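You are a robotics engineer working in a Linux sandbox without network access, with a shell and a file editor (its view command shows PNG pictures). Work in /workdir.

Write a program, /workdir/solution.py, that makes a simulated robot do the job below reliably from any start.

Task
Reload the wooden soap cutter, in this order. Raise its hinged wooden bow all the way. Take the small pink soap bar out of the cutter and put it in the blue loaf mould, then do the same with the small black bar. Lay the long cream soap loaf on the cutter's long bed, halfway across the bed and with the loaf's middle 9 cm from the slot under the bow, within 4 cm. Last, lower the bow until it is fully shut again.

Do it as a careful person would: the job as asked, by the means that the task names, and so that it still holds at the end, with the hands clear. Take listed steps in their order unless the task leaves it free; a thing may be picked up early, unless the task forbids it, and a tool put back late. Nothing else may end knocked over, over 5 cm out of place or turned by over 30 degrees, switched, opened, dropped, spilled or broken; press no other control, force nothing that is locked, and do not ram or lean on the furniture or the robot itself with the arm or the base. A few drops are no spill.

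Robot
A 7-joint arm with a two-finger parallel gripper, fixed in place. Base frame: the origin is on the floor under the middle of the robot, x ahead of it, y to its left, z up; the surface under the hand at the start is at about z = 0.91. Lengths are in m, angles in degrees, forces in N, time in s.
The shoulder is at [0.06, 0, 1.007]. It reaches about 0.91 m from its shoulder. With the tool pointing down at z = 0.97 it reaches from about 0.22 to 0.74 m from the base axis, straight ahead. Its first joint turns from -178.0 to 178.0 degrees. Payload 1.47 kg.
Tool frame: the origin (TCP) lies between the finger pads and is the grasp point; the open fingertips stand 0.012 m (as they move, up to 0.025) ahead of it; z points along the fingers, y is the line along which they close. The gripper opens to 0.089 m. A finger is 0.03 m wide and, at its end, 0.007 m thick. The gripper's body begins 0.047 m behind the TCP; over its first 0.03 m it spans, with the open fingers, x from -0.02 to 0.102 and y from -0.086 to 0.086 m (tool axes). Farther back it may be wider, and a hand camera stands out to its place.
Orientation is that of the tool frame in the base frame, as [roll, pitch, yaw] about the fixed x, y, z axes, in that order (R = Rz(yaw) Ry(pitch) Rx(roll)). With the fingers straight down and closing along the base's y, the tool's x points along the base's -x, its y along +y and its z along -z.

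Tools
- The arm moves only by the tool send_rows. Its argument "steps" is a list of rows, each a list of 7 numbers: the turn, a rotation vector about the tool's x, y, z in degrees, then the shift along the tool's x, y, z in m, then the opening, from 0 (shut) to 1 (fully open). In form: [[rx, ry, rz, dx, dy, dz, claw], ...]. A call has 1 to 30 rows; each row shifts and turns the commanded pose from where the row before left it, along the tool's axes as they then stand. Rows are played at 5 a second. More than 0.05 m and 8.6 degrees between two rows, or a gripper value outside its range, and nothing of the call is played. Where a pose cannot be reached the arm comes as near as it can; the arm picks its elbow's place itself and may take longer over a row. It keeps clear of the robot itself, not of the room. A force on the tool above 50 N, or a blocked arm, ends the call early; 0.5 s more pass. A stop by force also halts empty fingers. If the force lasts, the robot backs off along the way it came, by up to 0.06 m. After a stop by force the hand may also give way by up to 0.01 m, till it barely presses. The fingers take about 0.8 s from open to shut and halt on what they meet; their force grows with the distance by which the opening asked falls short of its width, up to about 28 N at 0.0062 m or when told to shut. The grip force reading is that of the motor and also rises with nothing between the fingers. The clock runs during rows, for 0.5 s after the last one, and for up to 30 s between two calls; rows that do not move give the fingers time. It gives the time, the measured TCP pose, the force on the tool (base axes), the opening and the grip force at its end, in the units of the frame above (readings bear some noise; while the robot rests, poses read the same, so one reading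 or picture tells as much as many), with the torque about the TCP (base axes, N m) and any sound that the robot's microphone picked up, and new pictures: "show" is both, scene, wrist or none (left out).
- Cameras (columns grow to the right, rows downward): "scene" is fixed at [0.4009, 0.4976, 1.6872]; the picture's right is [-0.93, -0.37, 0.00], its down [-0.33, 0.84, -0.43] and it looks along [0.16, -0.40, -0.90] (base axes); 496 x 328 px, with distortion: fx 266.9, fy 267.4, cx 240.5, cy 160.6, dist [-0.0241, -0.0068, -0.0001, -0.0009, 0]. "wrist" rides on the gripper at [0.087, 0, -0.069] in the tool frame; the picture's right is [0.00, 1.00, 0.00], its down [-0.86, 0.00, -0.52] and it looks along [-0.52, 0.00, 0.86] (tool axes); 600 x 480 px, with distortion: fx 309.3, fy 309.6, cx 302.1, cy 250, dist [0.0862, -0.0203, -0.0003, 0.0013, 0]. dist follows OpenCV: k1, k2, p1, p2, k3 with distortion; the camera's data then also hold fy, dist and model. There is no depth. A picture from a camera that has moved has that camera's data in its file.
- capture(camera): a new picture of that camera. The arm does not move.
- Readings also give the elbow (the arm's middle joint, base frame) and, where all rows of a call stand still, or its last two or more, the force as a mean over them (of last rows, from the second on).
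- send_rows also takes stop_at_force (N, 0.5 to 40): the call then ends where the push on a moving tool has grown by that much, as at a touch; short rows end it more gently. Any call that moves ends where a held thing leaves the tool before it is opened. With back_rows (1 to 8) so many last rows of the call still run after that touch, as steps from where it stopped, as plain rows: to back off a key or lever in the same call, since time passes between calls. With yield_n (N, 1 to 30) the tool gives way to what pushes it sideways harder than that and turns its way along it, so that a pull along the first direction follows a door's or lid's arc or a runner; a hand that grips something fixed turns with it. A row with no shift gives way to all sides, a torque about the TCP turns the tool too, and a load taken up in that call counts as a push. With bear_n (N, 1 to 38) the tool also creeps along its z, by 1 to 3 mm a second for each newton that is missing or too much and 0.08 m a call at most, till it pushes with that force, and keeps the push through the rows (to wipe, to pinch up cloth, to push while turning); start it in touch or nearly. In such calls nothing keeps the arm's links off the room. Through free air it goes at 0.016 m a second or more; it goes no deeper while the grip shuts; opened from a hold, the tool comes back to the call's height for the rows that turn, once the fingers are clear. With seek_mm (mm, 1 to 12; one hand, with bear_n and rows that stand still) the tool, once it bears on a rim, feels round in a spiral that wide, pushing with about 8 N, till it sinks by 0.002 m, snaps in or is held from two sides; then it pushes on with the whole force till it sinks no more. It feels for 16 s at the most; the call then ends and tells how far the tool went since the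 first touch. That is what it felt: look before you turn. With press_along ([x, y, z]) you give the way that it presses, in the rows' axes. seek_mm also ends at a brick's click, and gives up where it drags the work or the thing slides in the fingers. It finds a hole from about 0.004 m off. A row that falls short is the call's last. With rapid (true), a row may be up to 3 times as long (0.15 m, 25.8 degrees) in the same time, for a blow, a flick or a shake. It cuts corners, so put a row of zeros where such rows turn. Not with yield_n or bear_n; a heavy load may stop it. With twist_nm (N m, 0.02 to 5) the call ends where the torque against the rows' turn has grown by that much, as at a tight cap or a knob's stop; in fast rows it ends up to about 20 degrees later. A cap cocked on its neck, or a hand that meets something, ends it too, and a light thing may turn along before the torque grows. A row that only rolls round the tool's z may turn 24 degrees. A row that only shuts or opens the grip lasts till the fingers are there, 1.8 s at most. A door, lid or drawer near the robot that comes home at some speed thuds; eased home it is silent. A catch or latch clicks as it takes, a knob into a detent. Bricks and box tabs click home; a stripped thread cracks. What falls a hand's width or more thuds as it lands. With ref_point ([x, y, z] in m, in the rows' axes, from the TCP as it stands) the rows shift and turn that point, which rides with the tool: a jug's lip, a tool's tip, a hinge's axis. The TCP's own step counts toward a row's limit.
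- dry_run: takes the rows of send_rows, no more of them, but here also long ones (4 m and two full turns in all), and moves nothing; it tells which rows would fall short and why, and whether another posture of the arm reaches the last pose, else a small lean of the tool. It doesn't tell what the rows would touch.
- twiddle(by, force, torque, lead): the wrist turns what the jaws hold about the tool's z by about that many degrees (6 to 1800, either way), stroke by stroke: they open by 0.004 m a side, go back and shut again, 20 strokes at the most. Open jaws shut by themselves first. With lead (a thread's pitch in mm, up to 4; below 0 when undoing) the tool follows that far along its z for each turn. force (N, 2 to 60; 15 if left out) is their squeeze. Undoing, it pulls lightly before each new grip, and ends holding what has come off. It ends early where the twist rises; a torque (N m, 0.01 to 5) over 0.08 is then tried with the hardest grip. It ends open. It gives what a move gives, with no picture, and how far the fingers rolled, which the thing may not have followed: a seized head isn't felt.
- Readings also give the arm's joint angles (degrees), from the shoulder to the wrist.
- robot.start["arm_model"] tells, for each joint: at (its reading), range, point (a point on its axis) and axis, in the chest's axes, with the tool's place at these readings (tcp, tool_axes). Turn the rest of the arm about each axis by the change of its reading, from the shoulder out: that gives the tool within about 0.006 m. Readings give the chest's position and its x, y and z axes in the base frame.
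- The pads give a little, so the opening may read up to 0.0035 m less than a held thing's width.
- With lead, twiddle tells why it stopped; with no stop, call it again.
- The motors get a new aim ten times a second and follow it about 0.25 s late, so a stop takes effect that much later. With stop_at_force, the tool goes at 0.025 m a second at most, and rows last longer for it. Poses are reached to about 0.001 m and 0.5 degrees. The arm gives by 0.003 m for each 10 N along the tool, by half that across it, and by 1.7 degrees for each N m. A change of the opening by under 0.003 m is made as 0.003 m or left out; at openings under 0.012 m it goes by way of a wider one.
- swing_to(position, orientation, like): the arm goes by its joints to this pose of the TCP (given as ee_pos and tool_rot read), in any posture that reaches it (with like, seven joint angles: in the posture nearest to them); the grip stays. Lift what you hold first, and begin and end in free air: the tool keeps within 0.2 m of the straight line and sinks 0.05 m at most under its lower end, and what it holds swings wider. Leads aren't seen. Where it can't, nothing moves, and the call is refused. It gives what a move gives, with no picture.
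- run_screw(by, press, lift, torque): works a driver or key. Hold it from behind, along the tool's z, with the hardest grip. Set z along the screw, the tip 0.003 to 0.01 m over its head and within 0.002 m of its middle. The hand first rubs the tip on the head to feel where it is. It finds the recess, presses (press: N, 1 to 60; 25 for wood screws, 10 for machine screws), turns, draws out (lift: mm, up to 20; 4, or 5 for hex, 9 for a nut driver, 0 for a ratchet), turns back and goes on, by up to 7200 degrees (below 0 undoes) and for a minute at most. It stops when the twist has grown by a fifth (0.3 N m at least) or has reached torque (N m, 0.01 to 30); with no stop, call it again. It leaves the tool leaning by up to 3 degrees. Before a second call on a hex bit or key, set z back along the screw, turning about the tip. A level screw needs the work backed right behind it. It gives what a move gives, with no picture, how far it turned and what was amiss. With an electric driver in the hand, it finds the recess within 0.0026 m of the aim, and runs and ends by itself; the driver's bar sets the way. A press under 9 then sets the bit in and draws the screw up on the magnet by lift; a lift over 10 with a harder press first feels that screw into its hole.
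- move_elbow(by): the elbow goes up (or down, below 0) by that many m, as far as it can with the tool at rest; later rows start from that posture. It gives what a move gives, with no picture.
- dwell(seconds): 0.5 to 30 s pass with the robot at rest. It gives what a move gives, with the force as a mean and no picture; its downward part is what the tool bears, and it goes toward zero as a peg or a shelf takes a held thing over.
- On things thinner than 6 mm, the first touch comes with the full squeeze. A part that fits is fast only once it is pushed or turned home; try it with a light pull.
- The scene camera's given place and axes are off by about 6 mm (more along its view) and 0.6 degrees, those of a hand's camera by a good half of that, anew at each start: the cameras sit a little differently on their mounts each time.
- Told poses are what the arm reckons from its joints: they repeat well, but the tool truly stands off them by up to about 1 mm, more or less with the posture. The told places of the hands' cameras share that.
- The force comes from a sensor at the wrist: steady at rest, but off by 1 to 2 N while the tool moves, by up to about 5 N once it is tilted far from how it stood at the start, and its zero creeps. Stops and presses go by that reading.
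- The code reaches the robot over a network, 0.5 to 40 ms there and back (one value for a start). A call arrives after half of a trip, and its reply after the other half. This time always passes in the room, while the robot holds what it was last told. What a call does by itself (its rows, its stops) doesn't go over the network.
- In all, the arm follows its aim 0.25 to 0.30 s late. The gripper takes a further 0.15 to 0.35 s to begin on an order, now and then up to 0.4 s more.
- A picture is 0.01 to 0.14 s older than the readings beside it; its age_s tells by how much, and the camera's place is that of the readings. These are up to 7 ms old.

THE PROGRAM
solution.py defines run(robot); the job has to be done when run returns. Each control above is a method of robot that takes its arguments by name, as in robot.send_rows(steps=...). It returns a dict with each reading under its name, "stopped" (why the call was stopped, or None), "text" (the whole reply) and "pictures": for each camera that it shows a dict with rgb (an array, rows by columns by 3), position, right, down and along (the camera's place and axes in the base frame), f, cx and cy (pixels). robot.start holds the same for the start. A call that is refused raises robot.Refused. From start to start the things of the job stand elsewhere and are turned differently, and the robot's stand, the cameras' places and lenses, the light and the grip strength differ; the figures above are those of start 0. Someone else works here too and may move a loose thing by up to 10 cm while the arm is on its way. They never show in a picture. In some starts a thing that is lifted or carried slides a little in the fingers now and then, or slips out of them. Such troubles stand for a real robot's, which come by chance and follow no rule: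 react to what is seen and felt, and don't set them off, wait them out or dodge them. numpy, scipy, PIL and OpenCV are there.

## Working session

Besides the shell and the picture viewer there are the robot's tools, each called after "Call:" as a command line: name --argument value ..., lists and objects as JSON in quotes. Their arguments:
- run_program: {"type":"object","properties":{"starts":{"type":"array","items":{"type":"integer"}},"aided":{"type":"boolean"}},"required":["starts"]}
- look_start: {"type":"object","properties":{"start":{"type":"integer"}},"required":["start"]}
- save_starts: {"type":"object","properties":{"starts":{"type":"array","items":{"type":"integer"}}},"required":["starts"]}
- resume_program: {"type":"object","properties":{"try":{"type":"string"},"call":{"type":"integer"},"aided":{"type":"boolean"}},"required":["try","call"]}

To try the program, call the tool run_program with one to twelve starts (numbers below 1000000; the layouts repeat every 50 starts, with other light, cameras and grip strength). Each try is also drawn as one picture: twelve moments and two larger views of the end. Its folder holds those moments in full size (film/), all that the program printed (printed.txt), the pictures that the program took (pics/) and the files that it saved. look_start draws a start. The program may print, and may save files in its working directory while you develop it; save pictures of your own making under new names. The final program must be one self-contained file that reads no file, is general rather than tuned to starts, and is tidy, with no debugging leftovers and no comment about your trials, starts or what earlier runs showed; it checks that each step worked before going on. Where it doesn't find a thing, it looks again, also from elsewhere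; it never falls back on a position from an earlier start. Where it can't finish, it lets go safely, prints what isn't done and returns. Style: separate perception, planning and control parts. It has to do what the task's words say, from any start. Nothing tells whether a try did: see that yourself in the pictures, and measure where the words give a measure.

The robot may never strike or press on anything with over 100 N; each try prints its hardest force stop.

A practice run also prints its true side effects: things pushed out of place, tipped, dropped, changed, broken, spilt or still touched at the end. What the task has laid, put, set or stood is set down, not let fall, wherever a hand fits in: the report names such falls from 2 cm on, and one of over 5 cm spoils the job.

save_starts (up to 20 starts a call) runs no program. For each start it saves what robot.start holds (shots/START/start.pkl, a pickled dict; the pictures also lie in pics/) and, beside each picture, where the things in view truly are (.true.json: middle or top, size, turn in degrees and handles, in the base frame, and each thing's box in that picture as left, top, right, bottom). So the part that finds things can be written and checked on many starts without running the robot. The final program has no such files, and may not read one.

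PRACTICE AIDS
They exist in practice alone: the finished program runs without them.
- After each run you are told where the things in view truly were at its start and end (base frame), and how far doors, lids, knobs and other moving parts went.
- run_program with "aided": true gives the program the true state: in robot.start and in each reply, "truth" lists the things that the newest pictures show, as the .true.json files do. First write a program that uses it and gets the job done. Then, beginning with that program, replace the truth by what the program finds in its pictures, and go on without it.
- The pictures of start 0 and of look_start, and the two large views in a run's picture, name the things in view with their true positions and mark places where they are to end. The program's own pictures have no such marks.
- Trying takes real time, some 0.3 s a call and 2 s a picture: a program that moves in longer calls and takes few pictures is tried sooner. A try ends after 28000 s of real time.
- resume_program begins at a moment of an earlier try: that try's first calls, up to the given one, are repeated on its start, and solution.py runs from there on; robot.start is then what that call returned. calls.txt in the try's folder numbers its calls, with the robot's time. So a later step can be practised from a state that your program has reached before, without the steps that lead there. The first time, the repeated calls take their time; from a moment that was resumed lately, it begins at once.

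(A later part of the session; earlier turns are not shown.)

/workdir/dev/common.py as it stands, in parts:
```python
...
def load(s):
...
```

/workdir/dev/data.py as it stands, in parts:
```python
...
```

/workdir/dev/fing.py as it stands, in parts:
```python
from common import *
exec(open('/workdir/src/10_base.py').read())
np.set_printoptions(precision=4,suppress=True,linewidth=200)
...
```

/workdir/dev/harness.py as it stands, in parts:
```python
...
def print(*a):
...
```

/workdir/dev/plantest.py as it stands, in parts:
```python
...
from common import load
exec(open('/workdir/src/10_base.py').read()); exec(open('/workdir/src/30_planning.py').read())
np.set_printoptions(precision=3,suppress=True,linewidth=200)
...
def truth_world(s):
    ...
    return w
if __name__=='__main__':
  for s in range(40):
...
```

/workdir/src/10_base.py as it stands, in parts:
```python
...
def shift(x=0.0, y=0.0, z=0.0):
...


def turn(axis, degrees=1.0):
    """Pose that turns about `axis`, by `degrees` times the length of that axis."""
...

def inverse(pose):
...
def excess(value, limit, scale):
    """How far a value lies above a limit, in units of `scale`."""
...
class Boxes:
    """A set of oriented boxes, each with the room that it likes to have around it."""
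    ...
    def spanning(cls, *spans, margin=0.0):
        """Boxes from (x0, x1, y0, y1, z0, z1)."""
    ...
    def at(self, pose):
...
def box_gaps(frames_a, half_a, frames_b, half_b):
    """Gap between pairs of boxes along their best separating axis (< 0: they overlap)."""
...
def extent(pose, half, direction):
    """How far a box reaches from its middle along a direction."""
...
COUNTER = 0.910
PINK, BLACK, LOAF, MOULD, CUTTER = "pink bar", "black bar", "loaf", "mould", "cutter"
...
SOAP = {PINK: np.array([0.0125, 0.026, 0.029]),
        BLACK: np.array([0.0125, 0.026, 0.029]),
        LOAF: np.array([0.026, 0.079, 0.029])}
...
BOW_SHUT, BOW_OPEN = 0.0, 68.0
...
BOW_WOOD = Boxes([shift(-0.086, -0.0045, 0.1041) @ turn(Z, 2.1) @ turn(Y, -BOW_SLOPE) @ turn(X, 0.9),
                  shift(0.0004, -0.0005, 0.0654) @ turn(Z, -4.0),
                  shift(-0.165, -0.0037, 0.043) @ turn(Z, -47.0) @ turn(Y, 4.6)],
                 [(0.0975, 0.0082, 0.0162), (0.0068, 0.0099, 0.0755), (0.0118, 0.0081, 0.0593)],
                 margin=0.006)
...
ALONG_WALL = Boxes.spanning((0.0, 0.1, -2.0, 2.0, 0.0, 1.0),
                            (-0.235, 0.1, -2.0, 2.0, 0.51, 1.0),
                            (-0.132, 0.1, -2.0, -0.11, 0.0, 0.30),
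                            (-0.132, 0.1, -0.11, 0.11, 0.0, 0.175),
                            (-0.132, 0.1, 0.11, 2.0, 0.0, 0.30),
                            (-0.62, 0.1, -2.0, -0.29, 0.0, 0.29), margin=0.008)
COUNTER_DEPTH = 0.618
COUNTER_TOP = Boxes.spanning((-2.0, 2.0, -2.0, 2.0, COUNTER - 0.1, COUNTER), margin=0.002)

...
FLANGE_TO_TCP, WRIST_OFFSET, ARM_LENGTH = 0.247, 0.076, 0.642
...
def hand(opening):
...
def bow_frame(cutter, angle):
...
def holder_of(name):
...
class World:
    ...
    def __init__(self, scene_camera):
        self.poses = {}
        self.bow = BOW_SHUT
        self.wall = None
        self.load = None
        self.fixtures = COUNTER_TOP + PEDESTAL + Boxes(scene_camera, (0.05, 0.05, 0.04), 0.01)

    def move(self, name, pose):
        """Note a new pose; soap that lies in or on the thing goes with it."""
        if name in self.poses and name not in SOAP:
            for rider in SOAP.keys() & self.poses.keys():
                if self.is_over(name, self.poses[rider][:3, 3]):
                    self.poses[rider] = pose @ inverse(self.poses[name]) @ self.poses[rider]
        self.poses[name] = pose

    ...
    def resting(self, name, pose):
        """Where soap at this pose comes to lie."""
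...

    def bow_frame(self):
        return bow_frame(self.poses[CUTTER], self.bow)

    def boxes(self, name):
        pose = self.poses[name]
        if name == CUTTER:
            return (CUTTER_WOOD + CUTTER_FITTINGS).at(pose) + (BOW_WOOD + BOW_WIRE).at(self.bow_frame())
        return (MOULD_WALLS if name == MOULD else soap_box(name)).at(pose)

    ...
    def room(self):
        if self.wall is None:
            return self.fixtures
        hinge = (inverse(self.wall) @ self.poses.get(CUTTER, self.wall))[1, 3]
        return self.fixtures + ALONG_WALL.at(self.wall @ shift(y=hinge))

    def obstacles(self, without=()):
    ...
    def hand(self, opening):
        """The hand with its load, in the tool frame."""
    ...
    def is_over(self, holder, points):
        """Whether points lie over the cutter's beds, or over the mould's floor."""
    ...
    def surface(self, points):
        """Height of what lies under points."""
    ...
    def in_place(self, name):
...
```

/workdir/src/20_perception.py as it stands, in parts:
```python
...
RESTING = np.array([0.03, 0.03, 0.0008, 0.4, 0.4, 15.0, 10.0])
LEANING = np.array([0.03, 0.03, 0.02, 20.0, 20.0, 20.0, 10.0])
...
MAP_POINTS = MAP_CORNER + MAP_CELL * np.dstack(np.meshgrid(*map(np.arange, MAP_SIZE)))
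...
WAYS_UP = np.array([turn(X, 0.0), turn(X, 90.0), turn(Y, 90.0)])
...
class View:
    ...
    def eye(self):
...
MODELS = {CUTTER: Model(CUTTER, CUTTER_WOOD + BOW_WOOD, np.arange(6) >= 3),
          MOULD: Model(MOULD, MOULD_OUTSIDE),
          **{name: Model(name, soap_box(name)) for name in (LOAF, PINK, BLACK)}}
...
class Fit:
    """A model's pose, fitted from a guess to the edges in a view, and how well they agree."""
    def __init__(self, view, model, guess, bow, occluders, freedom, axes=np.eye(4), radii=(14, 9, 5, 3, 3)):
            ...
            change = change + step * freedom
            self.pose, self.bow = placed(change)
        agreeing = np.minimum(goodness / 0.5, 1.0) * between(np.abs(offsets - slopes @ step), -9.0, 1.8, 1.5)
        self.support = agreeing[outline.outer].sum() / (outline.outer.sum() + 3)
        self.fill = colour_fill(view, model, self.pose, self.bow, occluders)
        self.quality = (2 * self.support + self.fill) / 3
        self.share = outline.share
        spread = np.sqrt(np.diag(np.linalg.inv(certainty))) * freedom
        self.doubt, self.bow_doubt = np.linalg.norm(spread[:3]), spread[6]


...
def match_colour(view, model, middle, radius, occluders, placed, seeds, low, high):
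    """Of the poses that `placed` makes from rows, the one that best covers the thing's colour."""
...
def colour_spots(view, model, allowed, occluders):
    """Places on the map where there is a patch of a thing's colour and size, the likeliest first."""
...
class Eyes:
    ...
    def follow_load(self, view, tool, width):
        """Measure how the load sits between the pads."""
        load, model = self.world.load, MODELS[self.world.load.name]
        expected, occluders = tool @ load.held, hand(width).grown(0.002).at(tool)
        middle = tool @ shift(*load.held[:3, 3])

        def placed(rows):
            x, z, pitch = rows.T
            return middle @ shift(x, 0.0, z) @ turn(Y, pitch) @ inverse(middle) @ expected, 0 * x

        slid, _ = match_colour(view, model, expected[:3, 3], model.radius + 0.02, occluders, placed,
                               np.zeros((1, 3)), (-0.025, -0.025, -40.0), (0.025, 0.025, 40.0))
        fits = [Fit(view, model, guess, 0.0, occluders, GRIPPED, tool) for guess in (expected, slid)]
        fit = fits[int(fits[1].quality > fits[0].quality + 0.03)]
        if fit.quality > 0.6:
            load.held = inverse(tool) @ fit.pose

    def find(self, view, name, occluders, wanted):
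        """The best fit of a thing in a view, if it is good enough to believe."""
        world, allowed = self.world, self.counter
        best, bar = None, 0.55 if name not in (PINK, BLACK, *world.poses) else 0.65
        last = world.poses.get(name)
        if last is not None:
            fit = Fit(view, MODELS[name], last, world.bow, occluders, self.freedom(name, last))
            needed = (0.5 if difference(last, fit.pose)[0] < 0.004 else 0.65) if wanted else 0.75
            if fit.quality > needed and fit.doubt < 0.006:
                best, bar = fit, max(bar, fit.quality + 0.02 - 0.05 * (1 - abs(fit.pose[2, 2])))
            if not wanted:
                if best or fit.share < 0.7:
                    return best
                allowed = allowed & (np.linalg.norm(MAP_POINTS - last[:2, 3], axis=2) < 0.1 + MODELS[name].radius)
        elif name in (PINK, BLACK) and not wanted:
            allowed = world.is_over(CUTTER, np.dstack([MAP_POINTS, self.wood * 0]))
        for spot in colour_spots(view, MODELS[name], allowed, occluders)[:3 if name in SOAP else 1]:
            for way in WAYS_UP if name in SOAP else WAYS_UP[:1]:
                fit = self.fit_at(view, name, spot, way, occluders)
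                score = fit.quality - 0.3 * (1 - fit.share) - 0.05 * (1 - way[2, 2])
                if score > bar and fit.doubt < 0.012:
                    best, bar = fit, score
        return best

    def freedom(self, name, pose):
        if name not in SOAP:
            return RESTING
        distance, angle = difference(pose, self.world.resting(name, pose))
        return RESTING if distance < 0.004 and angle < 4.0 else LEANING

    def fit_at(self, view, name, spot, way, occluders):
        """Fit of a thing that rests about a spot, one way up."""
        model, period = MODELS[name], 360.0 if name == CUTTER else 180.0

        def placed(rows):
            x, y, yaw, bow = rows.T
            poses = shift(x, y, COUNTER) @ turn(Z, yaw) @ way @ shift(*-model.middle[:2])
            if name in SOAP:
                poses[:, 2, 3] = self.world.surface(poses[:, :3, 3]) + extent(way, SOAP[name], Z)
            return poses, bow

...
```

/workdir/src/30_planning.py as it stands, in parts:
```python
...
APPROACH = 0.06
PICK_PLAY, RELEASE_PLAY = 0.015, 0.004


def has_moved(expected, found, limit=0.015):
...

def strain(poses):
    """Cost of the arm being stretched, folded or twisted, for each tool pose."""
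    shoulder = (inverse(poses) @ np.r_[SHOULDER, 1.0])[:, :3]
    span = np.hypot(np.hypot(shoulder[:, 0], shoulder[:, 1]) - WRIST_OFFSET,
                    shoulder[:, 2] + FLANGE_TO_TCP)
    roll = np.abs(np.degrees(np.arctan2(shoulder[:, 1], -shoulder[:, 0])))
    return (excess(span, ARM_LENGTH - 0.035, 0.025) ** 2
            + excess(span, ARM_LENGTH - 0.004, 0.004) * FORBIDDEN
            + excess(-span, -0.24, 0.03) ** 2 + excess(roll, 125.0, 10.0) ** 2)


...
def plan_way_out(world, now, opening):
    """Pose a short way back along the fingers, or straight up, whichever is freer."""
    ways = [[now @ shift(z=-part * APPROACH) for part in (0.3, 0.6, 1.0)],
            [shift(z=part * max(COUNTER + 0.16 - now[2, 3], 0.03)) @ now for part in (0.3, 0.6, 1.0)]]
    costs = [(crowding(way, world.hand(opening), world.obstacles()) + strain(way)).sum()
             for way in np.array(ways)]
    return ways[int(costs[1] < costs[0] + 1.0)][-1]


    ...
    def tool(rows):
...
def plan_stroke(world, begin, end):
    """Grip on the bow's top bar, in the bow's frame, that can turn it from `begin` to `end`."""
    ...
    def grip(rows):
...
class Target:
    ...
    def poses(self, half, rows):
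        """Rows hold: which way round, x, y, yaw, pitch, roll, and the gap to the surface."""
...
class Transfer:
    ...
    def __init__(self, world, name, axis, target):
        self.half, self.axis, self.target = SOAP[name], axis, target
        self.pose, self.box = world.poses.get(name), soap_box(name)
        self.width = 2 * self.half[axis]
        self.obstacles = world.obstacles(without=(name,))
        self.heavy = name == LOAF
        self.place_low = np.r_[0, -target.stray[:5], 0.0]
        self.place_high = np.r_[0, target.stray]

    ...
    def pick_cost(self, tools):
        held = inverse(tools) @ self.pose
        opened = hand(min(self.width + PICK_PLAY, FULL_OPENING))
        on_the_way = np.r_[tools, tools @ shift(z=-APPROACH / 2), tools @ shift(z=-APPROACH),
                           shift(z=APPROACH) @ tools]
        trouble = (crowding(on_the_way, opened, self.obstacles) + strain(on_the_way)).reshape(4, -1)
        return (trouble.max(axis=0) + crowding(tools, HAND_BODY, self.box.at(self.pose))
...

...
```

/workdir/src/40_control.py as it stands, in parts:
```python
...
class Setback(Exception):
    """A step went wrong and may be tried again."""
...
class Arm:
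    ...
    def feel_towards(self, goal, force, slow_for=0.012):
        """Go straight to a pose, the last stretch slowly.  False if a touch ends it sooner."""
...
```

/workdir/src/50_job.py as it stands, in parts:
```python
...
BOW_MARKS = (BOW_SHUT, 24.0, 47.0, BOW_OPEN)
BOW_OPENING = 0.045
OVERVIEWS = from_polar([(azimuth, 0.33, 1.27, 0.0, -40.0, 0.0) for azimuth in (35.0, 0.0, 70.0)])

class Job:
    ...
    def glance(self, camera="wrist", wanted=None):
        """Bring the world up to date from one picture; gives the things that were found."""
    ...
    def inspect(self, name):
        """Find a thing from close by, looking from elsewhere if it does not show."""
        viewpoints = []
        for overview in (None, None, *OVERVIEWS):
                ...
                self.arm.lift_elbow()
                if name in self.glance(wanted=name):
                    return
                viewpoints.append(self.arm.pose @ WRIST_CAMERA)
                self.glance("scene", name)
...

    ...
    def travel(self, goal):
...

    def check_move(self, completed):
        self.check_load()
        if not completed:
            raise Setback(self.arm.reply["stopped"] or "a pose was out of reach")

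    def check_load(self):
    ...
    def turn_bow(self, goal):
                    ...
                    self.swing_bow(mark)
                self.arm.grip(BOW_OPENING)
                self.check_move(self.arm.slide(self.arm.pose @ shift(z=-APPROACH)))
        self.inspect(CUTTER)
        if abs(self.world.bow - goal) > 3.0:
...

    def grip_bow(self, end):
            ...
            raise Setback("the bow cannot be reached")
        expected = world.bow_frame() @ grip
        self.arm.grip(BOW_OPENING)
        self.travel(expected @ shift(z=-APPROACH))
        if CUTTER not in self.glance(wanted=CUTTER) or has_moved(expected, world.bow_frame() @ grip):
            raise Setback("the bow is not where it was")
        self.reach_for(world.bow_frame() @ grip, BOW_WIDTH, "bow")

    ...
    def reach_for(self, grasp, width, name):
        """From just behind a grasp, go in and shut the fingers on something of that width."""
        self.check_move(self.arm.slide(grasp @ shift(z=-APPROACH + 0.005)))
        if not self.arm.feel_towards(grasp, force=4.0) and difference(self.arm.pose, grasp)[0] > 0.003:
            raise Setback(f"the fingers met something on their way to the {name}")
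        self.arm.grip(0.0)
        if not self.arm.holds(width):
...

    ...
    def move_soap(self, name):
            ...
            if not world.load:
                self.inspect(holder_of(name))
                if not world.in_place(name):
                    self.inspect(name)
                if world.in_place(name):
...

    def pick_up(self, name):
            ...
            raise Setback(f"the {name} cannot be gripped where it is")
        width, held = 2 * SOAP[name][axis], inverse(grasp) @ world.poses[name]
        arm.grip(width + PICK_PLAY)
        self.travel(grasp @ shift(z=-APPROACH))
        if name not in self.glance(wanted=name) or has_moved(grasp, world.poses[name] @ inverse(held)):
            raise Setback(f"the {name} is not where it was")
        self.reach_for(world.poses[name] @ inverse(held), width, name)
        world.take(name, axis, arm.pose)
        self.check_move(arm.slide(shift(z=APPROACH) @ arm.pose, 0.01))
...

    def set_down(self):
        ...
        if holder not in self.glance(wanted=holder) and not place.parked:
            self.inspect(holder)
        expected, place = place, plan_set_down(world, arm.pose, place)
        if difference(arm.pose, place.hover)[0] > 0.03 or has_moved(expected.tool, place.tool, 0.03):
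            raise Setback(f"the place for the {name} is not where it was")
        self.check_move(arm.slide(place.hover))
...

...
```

View /workdir/view/a.png

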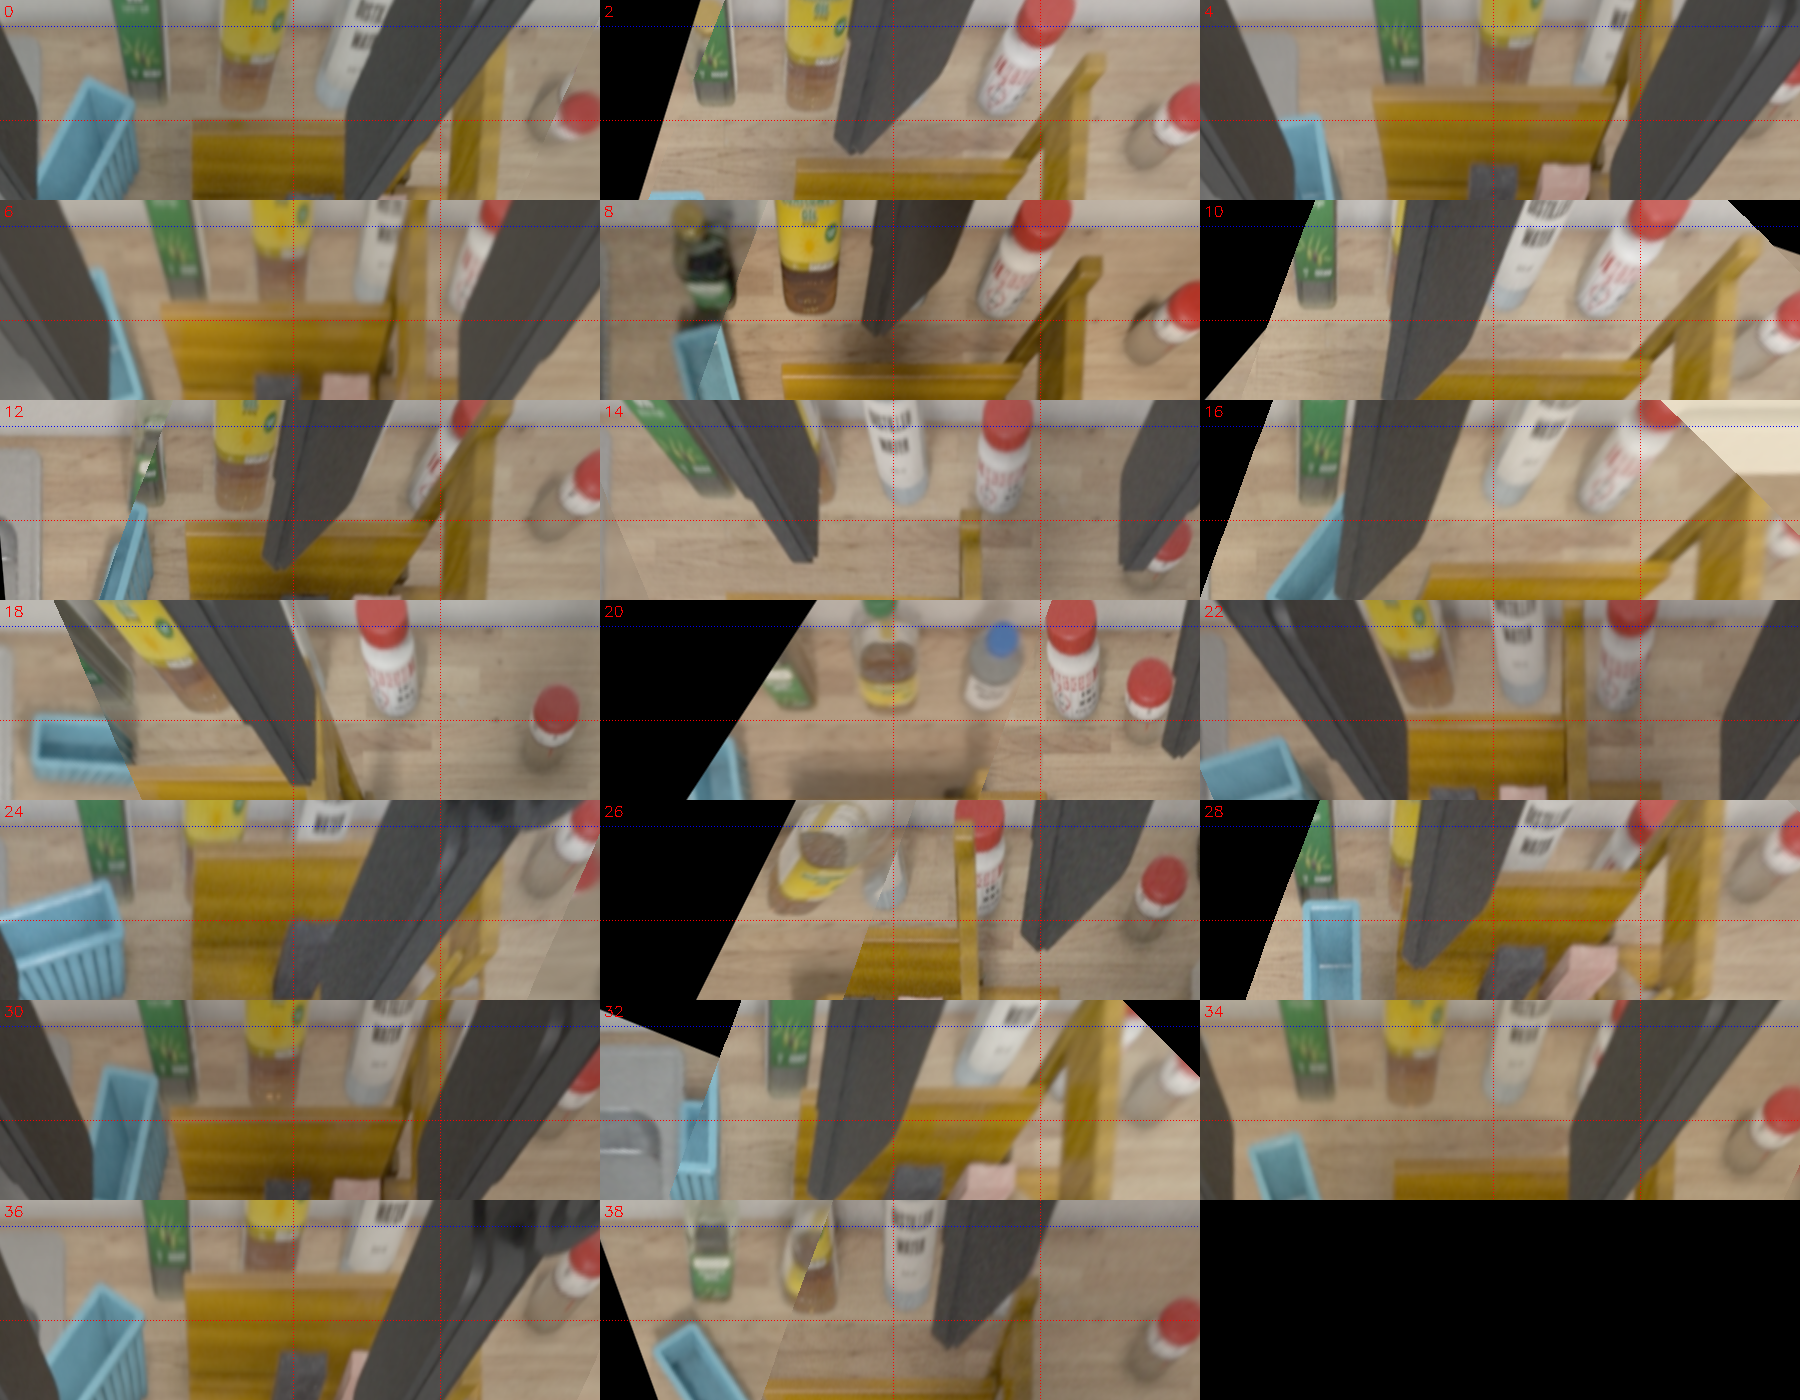

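```bash
cd /workdir/dev && cat > strip.py <<'EOF'
from data import *
from plantest import truth_world
H=[.262,.192,.301,.268,.258,.258,.251,.226,.295,.198,.312,.203,.262,.248,.325,.31,.32,.258,.302,.262,.262,.168,.262,.258,.199,.298,.258,.258,.202,.258,.258,.255,.251,.254,.307,.264,.248,.316,.318,.208]
def real_world(s):
    w=truth_world(s); w.wall=w.poses[CUTTER]@shift(H[s]); return w
if __name__=='__main__':
  for s in np.argsort(H)[:26]:
    w=real_world(s); tall=Boxes.spanning((-0.135,0.1,-2,2,0,0.28)).at(w.wall); out=f'{s} {H[s]}'
    for a,b in ((24,47),(47,68)):
        g,c=plan_stroke(w,a,b); t=bow_frame(w.poses[CUTTER],b)@g; h=hand(0.045).at(t); n=len(h.half)
        gaps=box_gaps(h.frames,h.half,np.repeat(tall.frames,n,0),np.repeat(tall.half,n,0))
        out+=f' | c{c:.1f} tilt {np.degrees(np.arccos(-t[2,2])):.0f} fingers {gaps[:8].min():.3f} body {gaps[8:].min():.3f}'
    bw=BOW_WOOD.at(bow_frame(w.poses[CUTTER],68)); print(out,'bow',box_gaps(bw.frames,bw.half,np.repeat(tall.frames,3,0),np.repeat(tall.half,3,0)))
EOF
sed -i 's/^exec(open.*10_base.*/from data import */' plantest.py; python3 strip.py
```

```text
21 0.168 | c0.4 tilt 22 fingers 0.023 body 0.027 | c3.6 tilt 34 fingers -0.039 body 0.009 bow [-0.09  -0.099 -0.005]
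1 0.192 | c0.1 tilt 18 fingers 0.047 body 0.029 | c2.8 tilt 30 fingers -0.017 body 0.016 bow [-0.066 -0.077  0.019]
9 0.198 | c0.3 tilt 20 fingers 0.053 body 0.035 | c2.7 tilt 30 fingers -0.014 body 0.011 bow [-0.06  -0.071  0.025]
24 0.199 | c0.6 tilt 24 fingers 0.053 body 0.041 | c3.4 tilt 33 fingers -0.008 body 0.026 bow [-0.059 -0.07   0.026]
28 0.202 | c0.2 tilt 19 fingers 0.057 body 0.034 | c2.5 tilt 29 fingers -0.010 body 0.012 bow [-0.056 -0.067  0.029]
11 0.203 | c0.1 tilt 16 fingers 0.059 body 0.028 | c2.4 tilt 28 fingers -0.009 body 0.013 bow [-0.055 -0.066  0.03 ]
39 0.208 | c0.2 tilt 19 fingers 0.063 body 0.036 | c2.4 tilt 28 fingers -0.004 body 0.017 bow [-0.05  -0.061  0.035]
7 0.226 | c0.0 tilt 14 fingers 0.082 body 0.030 | c1.7 tilt 24 fingers 0.015 body 0.032 bow [-0.032 -0.043  0.053]
36 0.248 | c0.0 tilt 14 fingers 0.104 body 0.035 | c1.2 tilt 20 fingers 0.038 body 0.035 bow [-0.01  -0.021  0.075]
13 0.248 | c0.1 tilt 16 fingers 0.104 body 0.041 | c1.8 tilt 24 fingers 0.037 body 0.041 bow [-0.01  -0.021  0.075]
6 0.251 | c0.0 tilt 14 fingers 0.107 body 0.036 | c1.2 tilt 20 fingers 0.041 body 0.035 bow [-0.007 -0.018  0.078]
32 0.251 | c0.0 tilt 14 fingers 0.107 body 0.036 | c1.3 tilt 21 fingers 0.041 body 0.038 bow [-0.007 -0.018  0.078]
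33 0.254 | c0.2 tilt 20 fingers 0.109 body 0.053 | c2.6 tilt 29 fingers 0.042 body 0.051 bow [-0.004 -0.015  0.081]
31 0.255 | c0.0 tilt 14 fingers 0.111 body 0.039 | c1.4 tilt 22 fingers 0.045 body 0.040 bow [-0.003 -0.014  0.082]
17 0.258 | c0.0 tilt 14 fingers 0.114 body 0.042 | c1.1 tilt 18 fingers 0.046 body 0.028 bow [-0.    -0.011  0.085]
26 0.258 | c0.0 tilt 14 fingers 0.114 body 0.042 | c1.3 tilt 21 fingers 0.048 body 0.038 bow [-0.    -0.011  0.085]
30 0.258 | c0.1 tilt 16 fingers 0.114 body 0.046 | c1.9 tilt 25 fingers 0.047 body 0.047 bow [-0.    -0.011  0.085]
27 0.258 | c0.1 tilt 18 fingers 0.113 body 0.049 | c2.2 tilt 27 fingers 0.046 body 0.050 bow [-0.    -0.011  0.085]
4 0.258 | c0.0 tilt 14 fingers 0.114 body 0.042 | c1.1 tilt 19 fingers 0.046 body 0.028 bow [-0.    -0.011  0.085]
5 0.258 | c0.0 tilt 14 fingers 0.114 body 0.042 | c1.4 tilt 21 fingers 0.048 body 0.040 bow [-0.    -0.011  0.085]
29 0.258 | c0.2 tilt 18 fingers 0.113 body 0.051 | c2.3 tilt 27 fingers 0.046 body 0.051 bow [-0.    -0.011  0.085]
23 0.258 | c0.0 tilt 14 fingers 0.114 body 0.042 | c1.1 tilt 18 fingers 0.046 body 0.028 bow [-0.    -0.011  0.085]
19 0.262 | c0.0 tilt 14 fingers 0.118 body 0.046 | c1.0 tilt 18 fingers 0.050 body 0.028 bow [ 0.004 -0.007  0.089]
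20 0.262 | c0.0 tilt 14 fingers 0.118 body 0.046 | c1.5 tilt 22 fingers 0.052 body 0.044 bow [ 0.004 -0.007  0.089]
22 0.262 | c0.0 tilt 14 fingers 0.118 body 0.046 | c1.0 tilt 18 fingers 0.050 body 0.028 bow [ 0.004 -0.007  0.089]
0 0.262 | c0.0 tilt 14 fingers 0.118 body 0.046 | c1.0 tilt 17 fingers 0.050 body 0.028 bow [ 0.004 -0.007  0.089]
```

```bash
cd /workdir && python3 - <<'EOF'
p='src/10_base.py'; s=open(p).read()
s=s.replace('-0.132','-0.135')
s=s.replace('''COUNTER_DEPTH = 0.618
''','''BEHIND_BOW = Boxes.spanning((0.13, 0.30, -0.11, 0.11, 0.0, 0.28), margin=0.008)
COUNTER_DEPTH = 0.618
''')
s=s.replace('''        hinge = (inverse(self.wall) @ self.poses.get(CUTTER, self.wall))[1, 3]
        return self.fixtures + ALONG_WALL.at(self.wall @ shift(y=hinge))
''','''        if CUTTER not in self.poses:
            return self.fixtures + ALONG_WALL.at(self.wall)
        along, across = (inverse(self.wall) @ self.poses[CUTTER])[1::-1, 3]
        return self.fixtures + (ALONG_WALL + BEHIND_BOW.at(shift(across))).at(self.wall @ shift(y=along))
''')
s=s.replace('''        self.load = None
        self.fixtures''','''        self.load = None
        self.dead_ends = []
        self.fixtures''')
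s=s.replace('''        """Note a new pose; soap that lies in or on the thing goes with it."""
''','''        """Note a new pose; soap that lies in or on the thing goes with it."""
        if name in self.poses and name != CUTTER:
            alike = pose @ turn(np.r_[[0 * X], np.eye(3)], 180.0)
            pose = alike[difference(self.poses[name], alike)[1].argmin()]
''')
open(p,'w').write(s)

p='src/20_perception.py'; s=open(p).read()
s=s.replace('''        if name == CUTTER:
            world.bow = float(fit.bow)
''','''        if name == CUTTER and (fit.share > 0.88 or wanted and abs(fit.bow - world.bow) > 6.0):
            world.bow = float(fit.bow)
''')
s=s.replace("self.doubt, self.bow_doubt = np.linalg.norm(spread[:3]), spread[6]","self.doubt = np.linalg.norm(spread[:3])")
s=s.replace('''        fit = fits[int(fits[1].quality > fits[0].quality + 0.03)]
''','''        fit = fits[int(fits[1].quality > fits[0].quality + 0.03)]
        self.errors[load.name] = np.inf
''')
a=s.index('    def find(self'); 
s=s[:a]+'''    def find(self, view, name, occluders, wanted):
        """The best fit of a thing in a view, if it is good enough to believe."""
        world, model, allowed = self.world, MODELS[name], self.counter
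        best, to_beat = None, 0.55 if name not in (PINK, BLACK, *world.poses) else 0.65
        if name in world.poses:
            last = world.poses[name]
            fit = Fit(view, model, last, world.bow, occluders, RESTING if world.lies_flat(name) else LEANING)
            if wanted:
                believed = fit.quality > (0.5 if difference(last, fit.pose)[0] < 0.004 else 0.65)
            else:
                believed = fit.quality > 0.75 and fit.share > 0.4
            if believed and fit.doubt < 0.006:
                best, to_beat = fit, max(to_beat, self.merit(name, fit, 1.0) + 0.02)
            if not wanted and (best or fit.share < 0.7):
                return best
            if not wanted:
                allowed = allowed & (np.linalg.norm(MAP_POINTS - last[:2, 3], axis=2) < 0.1 + model.radius)
        elif name in (PINK, BLACK) and not wanted:
            allowed = world.is_over(CUTTER, np.dstack([MAP_POINTS, 0 * self.wood]))

        spots = colour_spots(view, model, allowed, occluders)[:3 if name in SOAP else 1]
        for leaning in (False, True):
            if leaning and not (wanted and name in SOAP and to_beat < 0.8):
                break
            for spot, way in itertools.product(spots, WAYS_UP if name in SOAP else WAYS_UP[:1]):
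                fit = self.fit_at(view, name, spot, way, leaning, occluders)
                if self.merit(name, fit, fit.share) > to_beat and fit.doubt < 0.012:
                    best, to_beat = fit, self.merit(name, fit, fit.share)
        return best

    def merit(self, name, fit, share):
        """A fit's quality, less for what is hidden and for lying in an unusual way."""
        unusual = 0.0
        if name in SOAP:
            distance, angle = difference(fit.pose, self.world.resting(name, fit.pose))
            unusual = 0.05 * (1 - abs(fit.pose[2, 2])) + 0.08 * min(max(distance / 0.006, angle / 6.0), 1.0) ** 2
        return fit.quality - 0.3 * (1 - share) - unusual

    def fit_at(self, view, name, spot, way, leaning, occluders):
        """Fit of a thing about a spot, one way up; it lies flat unless it is `leaning`."""
        model, period = MODELS[name], 360.0 if name == CUTTER else 180.0

        def placed(rows):
            x, y, yaw, bow, gap, pitch, roll = rows.T
            poses = shift(x, y, COUNTER) @ turn(Z, yaw) @ turn(X, pitch) @ turn(Y, roll) @ way @ shift(*-model.middle[:2])
            if name in SOAP:
                poses[:, 2, 3] = self.world.surface(poses[:, :3, 3]) + extent(poses, SOAP[name], Z) + gap
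            return poses, bow

        sight, play = (spot - view.eye) / (spot - view.eye)[2], 0.03 + 0.25 * model.radius
        seeds = [(*(spot + rise * sight)[:2], yaw, bow, 0.0, 0.0, 0.0)
                 for rise in ((-0.025, 0.025) if name in SOAP else (0.0,))
                 for yaw in np.arange(0.0, period, 30.0)
                 for bow in ((BOW_SHUT, BOW_OPEN) if name == CUTTER else (0.0,))]
        low = np.r_[spot[:2] - play, -30.0, BOW_SHUT, np.array([0.0, -50.0, -50.0]) * leaning]
        high = np.r_[spot[:2] + play, period, BOW_OPEN, np.array([0.07, 50.0, 50.0]) * leaning]
        pose, bow = match_colour(view, model, spot, model.radius + play / 2, occluders, placed, seeds, low, high)
        return Fit(view, model, pose, bow, occluders, LEANING if leaning else RESTING)
'''
open(p,'w').write(s)
p='src/10_base.py'; s=open(p).read()
s=s.replace('''    def bow_frame(self):''','''    def lies_flat(self, name):
        if name not in SOAP:
            return True
        distance, angle = difference(self.poses[name], self.resting(name, self.poses[name]))
        return distance < 0.004 and angle < 4.0

    def bow_frame(self):''')
open(p,'w').write(s)

p='src/30_planning.py'; s=open(p).read()
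s=s.replace('''def strain(poses):
    """Cost of the arm being stretched, folded or twisted, for each tool pose."""
''','''def strain(world, poses):
    """Cost of the arm being stretched, folded, twisted, or where it got stuck before."""
''')
s=s.replace('''    return (excess(span, ARM_LENGTH - 0.035, 0.025) ** 2
''','''    stuck = sum(8 * np.exp(-(distance / 0.04) ** 2 - (angle / 15.0) ** 2)
                for distance, angle in (difference(dead_end, poses) for dead_end in world.dead_ends))
    return (stuck + excess(span, ARM_LENGTH - 0.035, 0.025) ** 2
''')
s=s.replace('strain(poses)','strain(world, poses)').replace('strain(way)','strain(world, way)').replace('strain(on_the_way)','strain(self.world, on_the_way)')
s=s.replace("self.half, self.axis, self.target = SOAP[name], axis, target","self.world, self.half, self.axis, self.target = world, SOAP[name], axis, target")
s=s.replace("hand(0.045)","hand(BOW_OPENING)")
s=s.replace("PICK_PLAY, RELEASE_PLAY = 0.015, 0.004\n","PICK_PLAY, RELEASE_PLAY = 0.015, 0.004\nBOW_OPENING = 0.038\n")
open(p,'w').write(s)

p='src/50_job.py'; s=open(p).read()
s=s.replace("BOW_OPENING = 0.045\n","")
s=s.replace('''        """Find a thing from close by, looking from elsewhere if it does not show."""''','''        """Find a thing from close by, from elsewhere if it does not show; gives all that showed with it."""''')
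s=s.replace('''                if name in self.glance(wanted=name):
                    return
                viewpoints''','''                found = self.glance(wanted=name)
                if name in found:
                    return found
                viewpoints''')
s=s.replace('''    def check_move(self, completed):
        self.check_load()
        if not completed:
            raise Setback(self.arm.reply["stopped"] or "a pose was out of reach")
''','''    def approach(self, name, offset):
        """Go to a pose that is given in the frame of a thing, and see that the thing is still there."""
        def goal():
            return (self.world.bow_frame() if name == CUTTER else self.world.poses[name]) @ offset

        expected = goal()
        self.travel(expected)
        if name not in self.glance(wanted=name):
            self.inspect(name)
            self.travel(goal())
        if has_moved(expected, goal()):
            raise Setback(f"the {name} is not where it was")

    def check_move(self, completed, trouble=None):
        self.check_load()
        if not completed:
            self.world.dead_ends.append(self.arm.pose)
            raise Setback(trouble or self.arm.reply["stopped"] or "a pose was out of reach")
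''')
s=s.replace('''        expected = world.bow_frame() @ grip
        self.arm.grip(BOW_OPENING)
        self.travel(expected @ shift(z=-APPROACH))
        if CUTTER not in self.glance(wanted=CUTTER) or has_moved(expected, world.bow_frame() @ grip):
            raise Setback("the bow is not where it was")
''','''        self.arm.grip(BOW_OPENING)
        self.approach(CUTTER, grip @ shift(z=-APPROACH))
''')
s=s.replace('''        if not self.arm.feel_towards(grasp, force=4.0) and difference(self.arm.pose, grasp)[0] > 0.003:
            raise Setback(f"the fingers met something on their way to the {name}")
''','''        arrived = self.arm.feel_towards(grasp, force=4.0) or difference(self.arm.pose, grasp)[0] < 0.003
        self.check_move(arrived, f"the fingers met something on their way to the {name}")
''')
s=s.replace('''                self.inspect(holder_of(name))
                if not world.in_place(name):
''','''                if name not in self.inspect(holder_of(name)) or not world.in_place(name):
''')
s=s.replace('''        width, held = 2 * SOAP[name][axis], inverse(grasp) @ world.poses[name]
        arm.grip(width + PICK_PLAY)
        self.travel(grasp @ shift(z=-APPROACH))
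        if name not in self.glance(wanted=name) or has_moved(grasp, world.poses[name] @ inverse(held)):
            raise Setback(f"the {name} is not where it was")
        self.reach_for(world.poses[name] @ inverse(held), width, name)
''','''        width, grip = 2 * SOAP[name][axis], inverse(world.poses[name]) @ grasp
        arm.grip(width + PICK_PLAY)
        self.approach(name, grip @ shift(z=-APPROACH))
        self.reach_for(world.poses[name] @ grip, width, name)
''')
s=s.replace('''            self.inspect(holder)
        expected, place''','''            self.inspect(holder)
            self.travel(place.hover)
        expected, place''')
s=s.replace('''        if difference(arm.pose, place.hover)[0] > 0.03 or has_moved(expected.tool, place.tool, 0.03):
''','''        if has_moved(expected.tool, place.tool, 0.03):
''')
s=s.replace('''        self.check_load()
        if arm.pose[2, 3] - place.tool[2, 3] > 0.007:
            raise Setback(f"the {world.load.name} met something on its way down")
''','''        self.check_move(arm.pose[2, 3] - place.tool[2, 3] < 0.007, f"the {world.load.name} met something on its way down")
''')
open(p,'w').write(s)
EOF
cd dev; (python3 replay.py '009*' '010*' > /tmp/o1 &  python3 replay.py '011*' >/tmp/o2; wait); cat /tmp/o1 /tmp/o2 | grep -v ":  \*cutter(3,-*0)$"; python3 strip.py | head -9
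```

```text
/009_start0 wall 0.016 0.0 cpu 18
010_start13 wall 0.002 0.0 cpu 22
/010_start2 wall 0.055 0.5 cpu 21
010_start25 1 survey None :  black bar(14,0)WAY
010_start25 wall 0.008 0.5 cpu 22
/010_start3 20 set_down mould :  *mould(3,-1)
/010_start3 33 set_down cutter :  *cutter(4,-0)
/010_start3 36 stroke cutter :  *cutter(4,-0)
/010_start3 wall 0.002 0.0 cpu 24
010_start33 1 survey None :  pink bar(10,0)WAY
010_start33 2 inspect cutter :  pink bar(5,0)WAY
010_start33 5 inspect cutter :  pink bar(5,0)WAY
010_start33 7 stroke cutter :  bow 24.8/23.3
010_start33 13 pick_up None :  held pink bar [-1.  0. -1.] rot 5 tilt 0
010_start33 14 set_down mould :  *mould(3,1)
010_start33 26 set_down cutter :  *cutter(6,1)
010_start33 wall 0.002 0.0 cpu 17
010_start38 19 pick_up None :  held black bar [-3. -0.  2.] rot -0 tilt 0
010_start38 20 set_down mould :  held black bar [-2.  1.  3.] rot 0 tilt 2
010_start38 wall 0.014 -0.5 cpu 22
/010_start5 22 pick_up None :  held black bar [-2.  0.  3.] rot 1 tilt 0
/010_start5 23 set_down mould :  held black bar [ 3.  1. -2.] rot 0 tilt 1
/010_start5 wall 0.012 0.0 cpu 23
/010_start8 wall 0.056 0.0 cpu 18
/011_start1 0 survey None :  cutter(32,0)
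/011_start1 1 survey None :  pink bar(9,0)WAY
/011_start1 2 inspect cutter :  pink bar(3,0)WAY
/011_start1 5 inspect cutter :  pink bar(4,0)WAY
/011_start1 6 stroke cutter :  pink bar(6,0)WAY
/011_start1 7 stroke cutter :  pink bar(5,0)WAY
/011_start1 8 inspect cutter :  pink bar(5,0)WAY
/011_start1 9 inspect cutter :  pink bar(5,0)WAY
/011_start1 10 inspect cutter :  pink bar(5,0)WAY
/011_start1 11 inspect cutter :  pink bar(5,0)WAY
/011_start1 12 inspect cutter :  pink bar(5,0)WAY
/011_start1 13 inspect cutter :  pink bar(5,0)WAY
/011_start1 wall 0.009 0.0 cpu 13
011_start10 wall 0.052 0.0 cpu 22
011_start16 wall 0.048 0.0 cpu 21
011_start24 wall 0.012 0.0 cpu 14
011_start29 wall 0.002 0.0 cpu 23
/011_start5 7 stroke cutter :  bow 25.0/23.4
/011_start5 20 set_down mould :  held black bar [-2.  1.  2.] rot 1 tilt 1
/011_start5 wall 0.012 0.0 cpu 22
/011_start7 wall 0.011 0.0 cpu 23
/011_start9 wall 0.006 0.0 cpu 20
21 0.168 | c0.4 tilt 22 fingers 0.023 body 0.027 | c3.6 tilt 34 fingers -0.039 body 0.009 bow [-0.09  -0.099 -0.005]
1 0.192 | c0.1 tilt 18 fingers 0.047 body 0.029 | c2.8 tilt 30 fingers -0.017 body 0.016 bow [-0.066 -0.077  0.019]
9 0.198 | c0.3 tilt 20 fingers 0.053 body 0.035 | c2.7 tilt 30 fingers -0.014 body 0.011 bow [-0.06  -0.071  0.025]
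24 0.199 | c0.6 tilt 24 fingers 0.053 body 0.041 | c3.4 tilt 33 fingers -0.008 body 0.026 bow [-0.059 -0.07   0.026]
28 0.202 | c0.2 tilt 19 fingers 0.057 body 0.034 | c2.5 tilt 29 fingers -0.010 body 0.012 bow [-0.056 -0.067  0.029]
11 0.203 | c0.1 tilt 16 fingers 0.059 body 0.028 | c2.4 tilt 28 fingers -0.009 body 0.013 bow [-0.055 -0.066  0.03 ]
39 0.208 | c0.2 tilt 19 fingers 0.063 body 0.036 | c2.4 tilt 28 fingers -0.004 body 0.017 bow [-0.05  -0.061  0.035]
7 0.226 | c0.0 tilt 14 fingers 0.082 body 0.030 | c1.7 tilt 24 fingers 0.015 body 0.032 bow [-0.032 -0.043  0.053]
36 0.248 | c0.0 tilt 14 fingers 0.104 body 0.035 | c1.2 tilt 20 fingers 0.038 body 0.035 bow [-0.01  -0.021  0.075]
```

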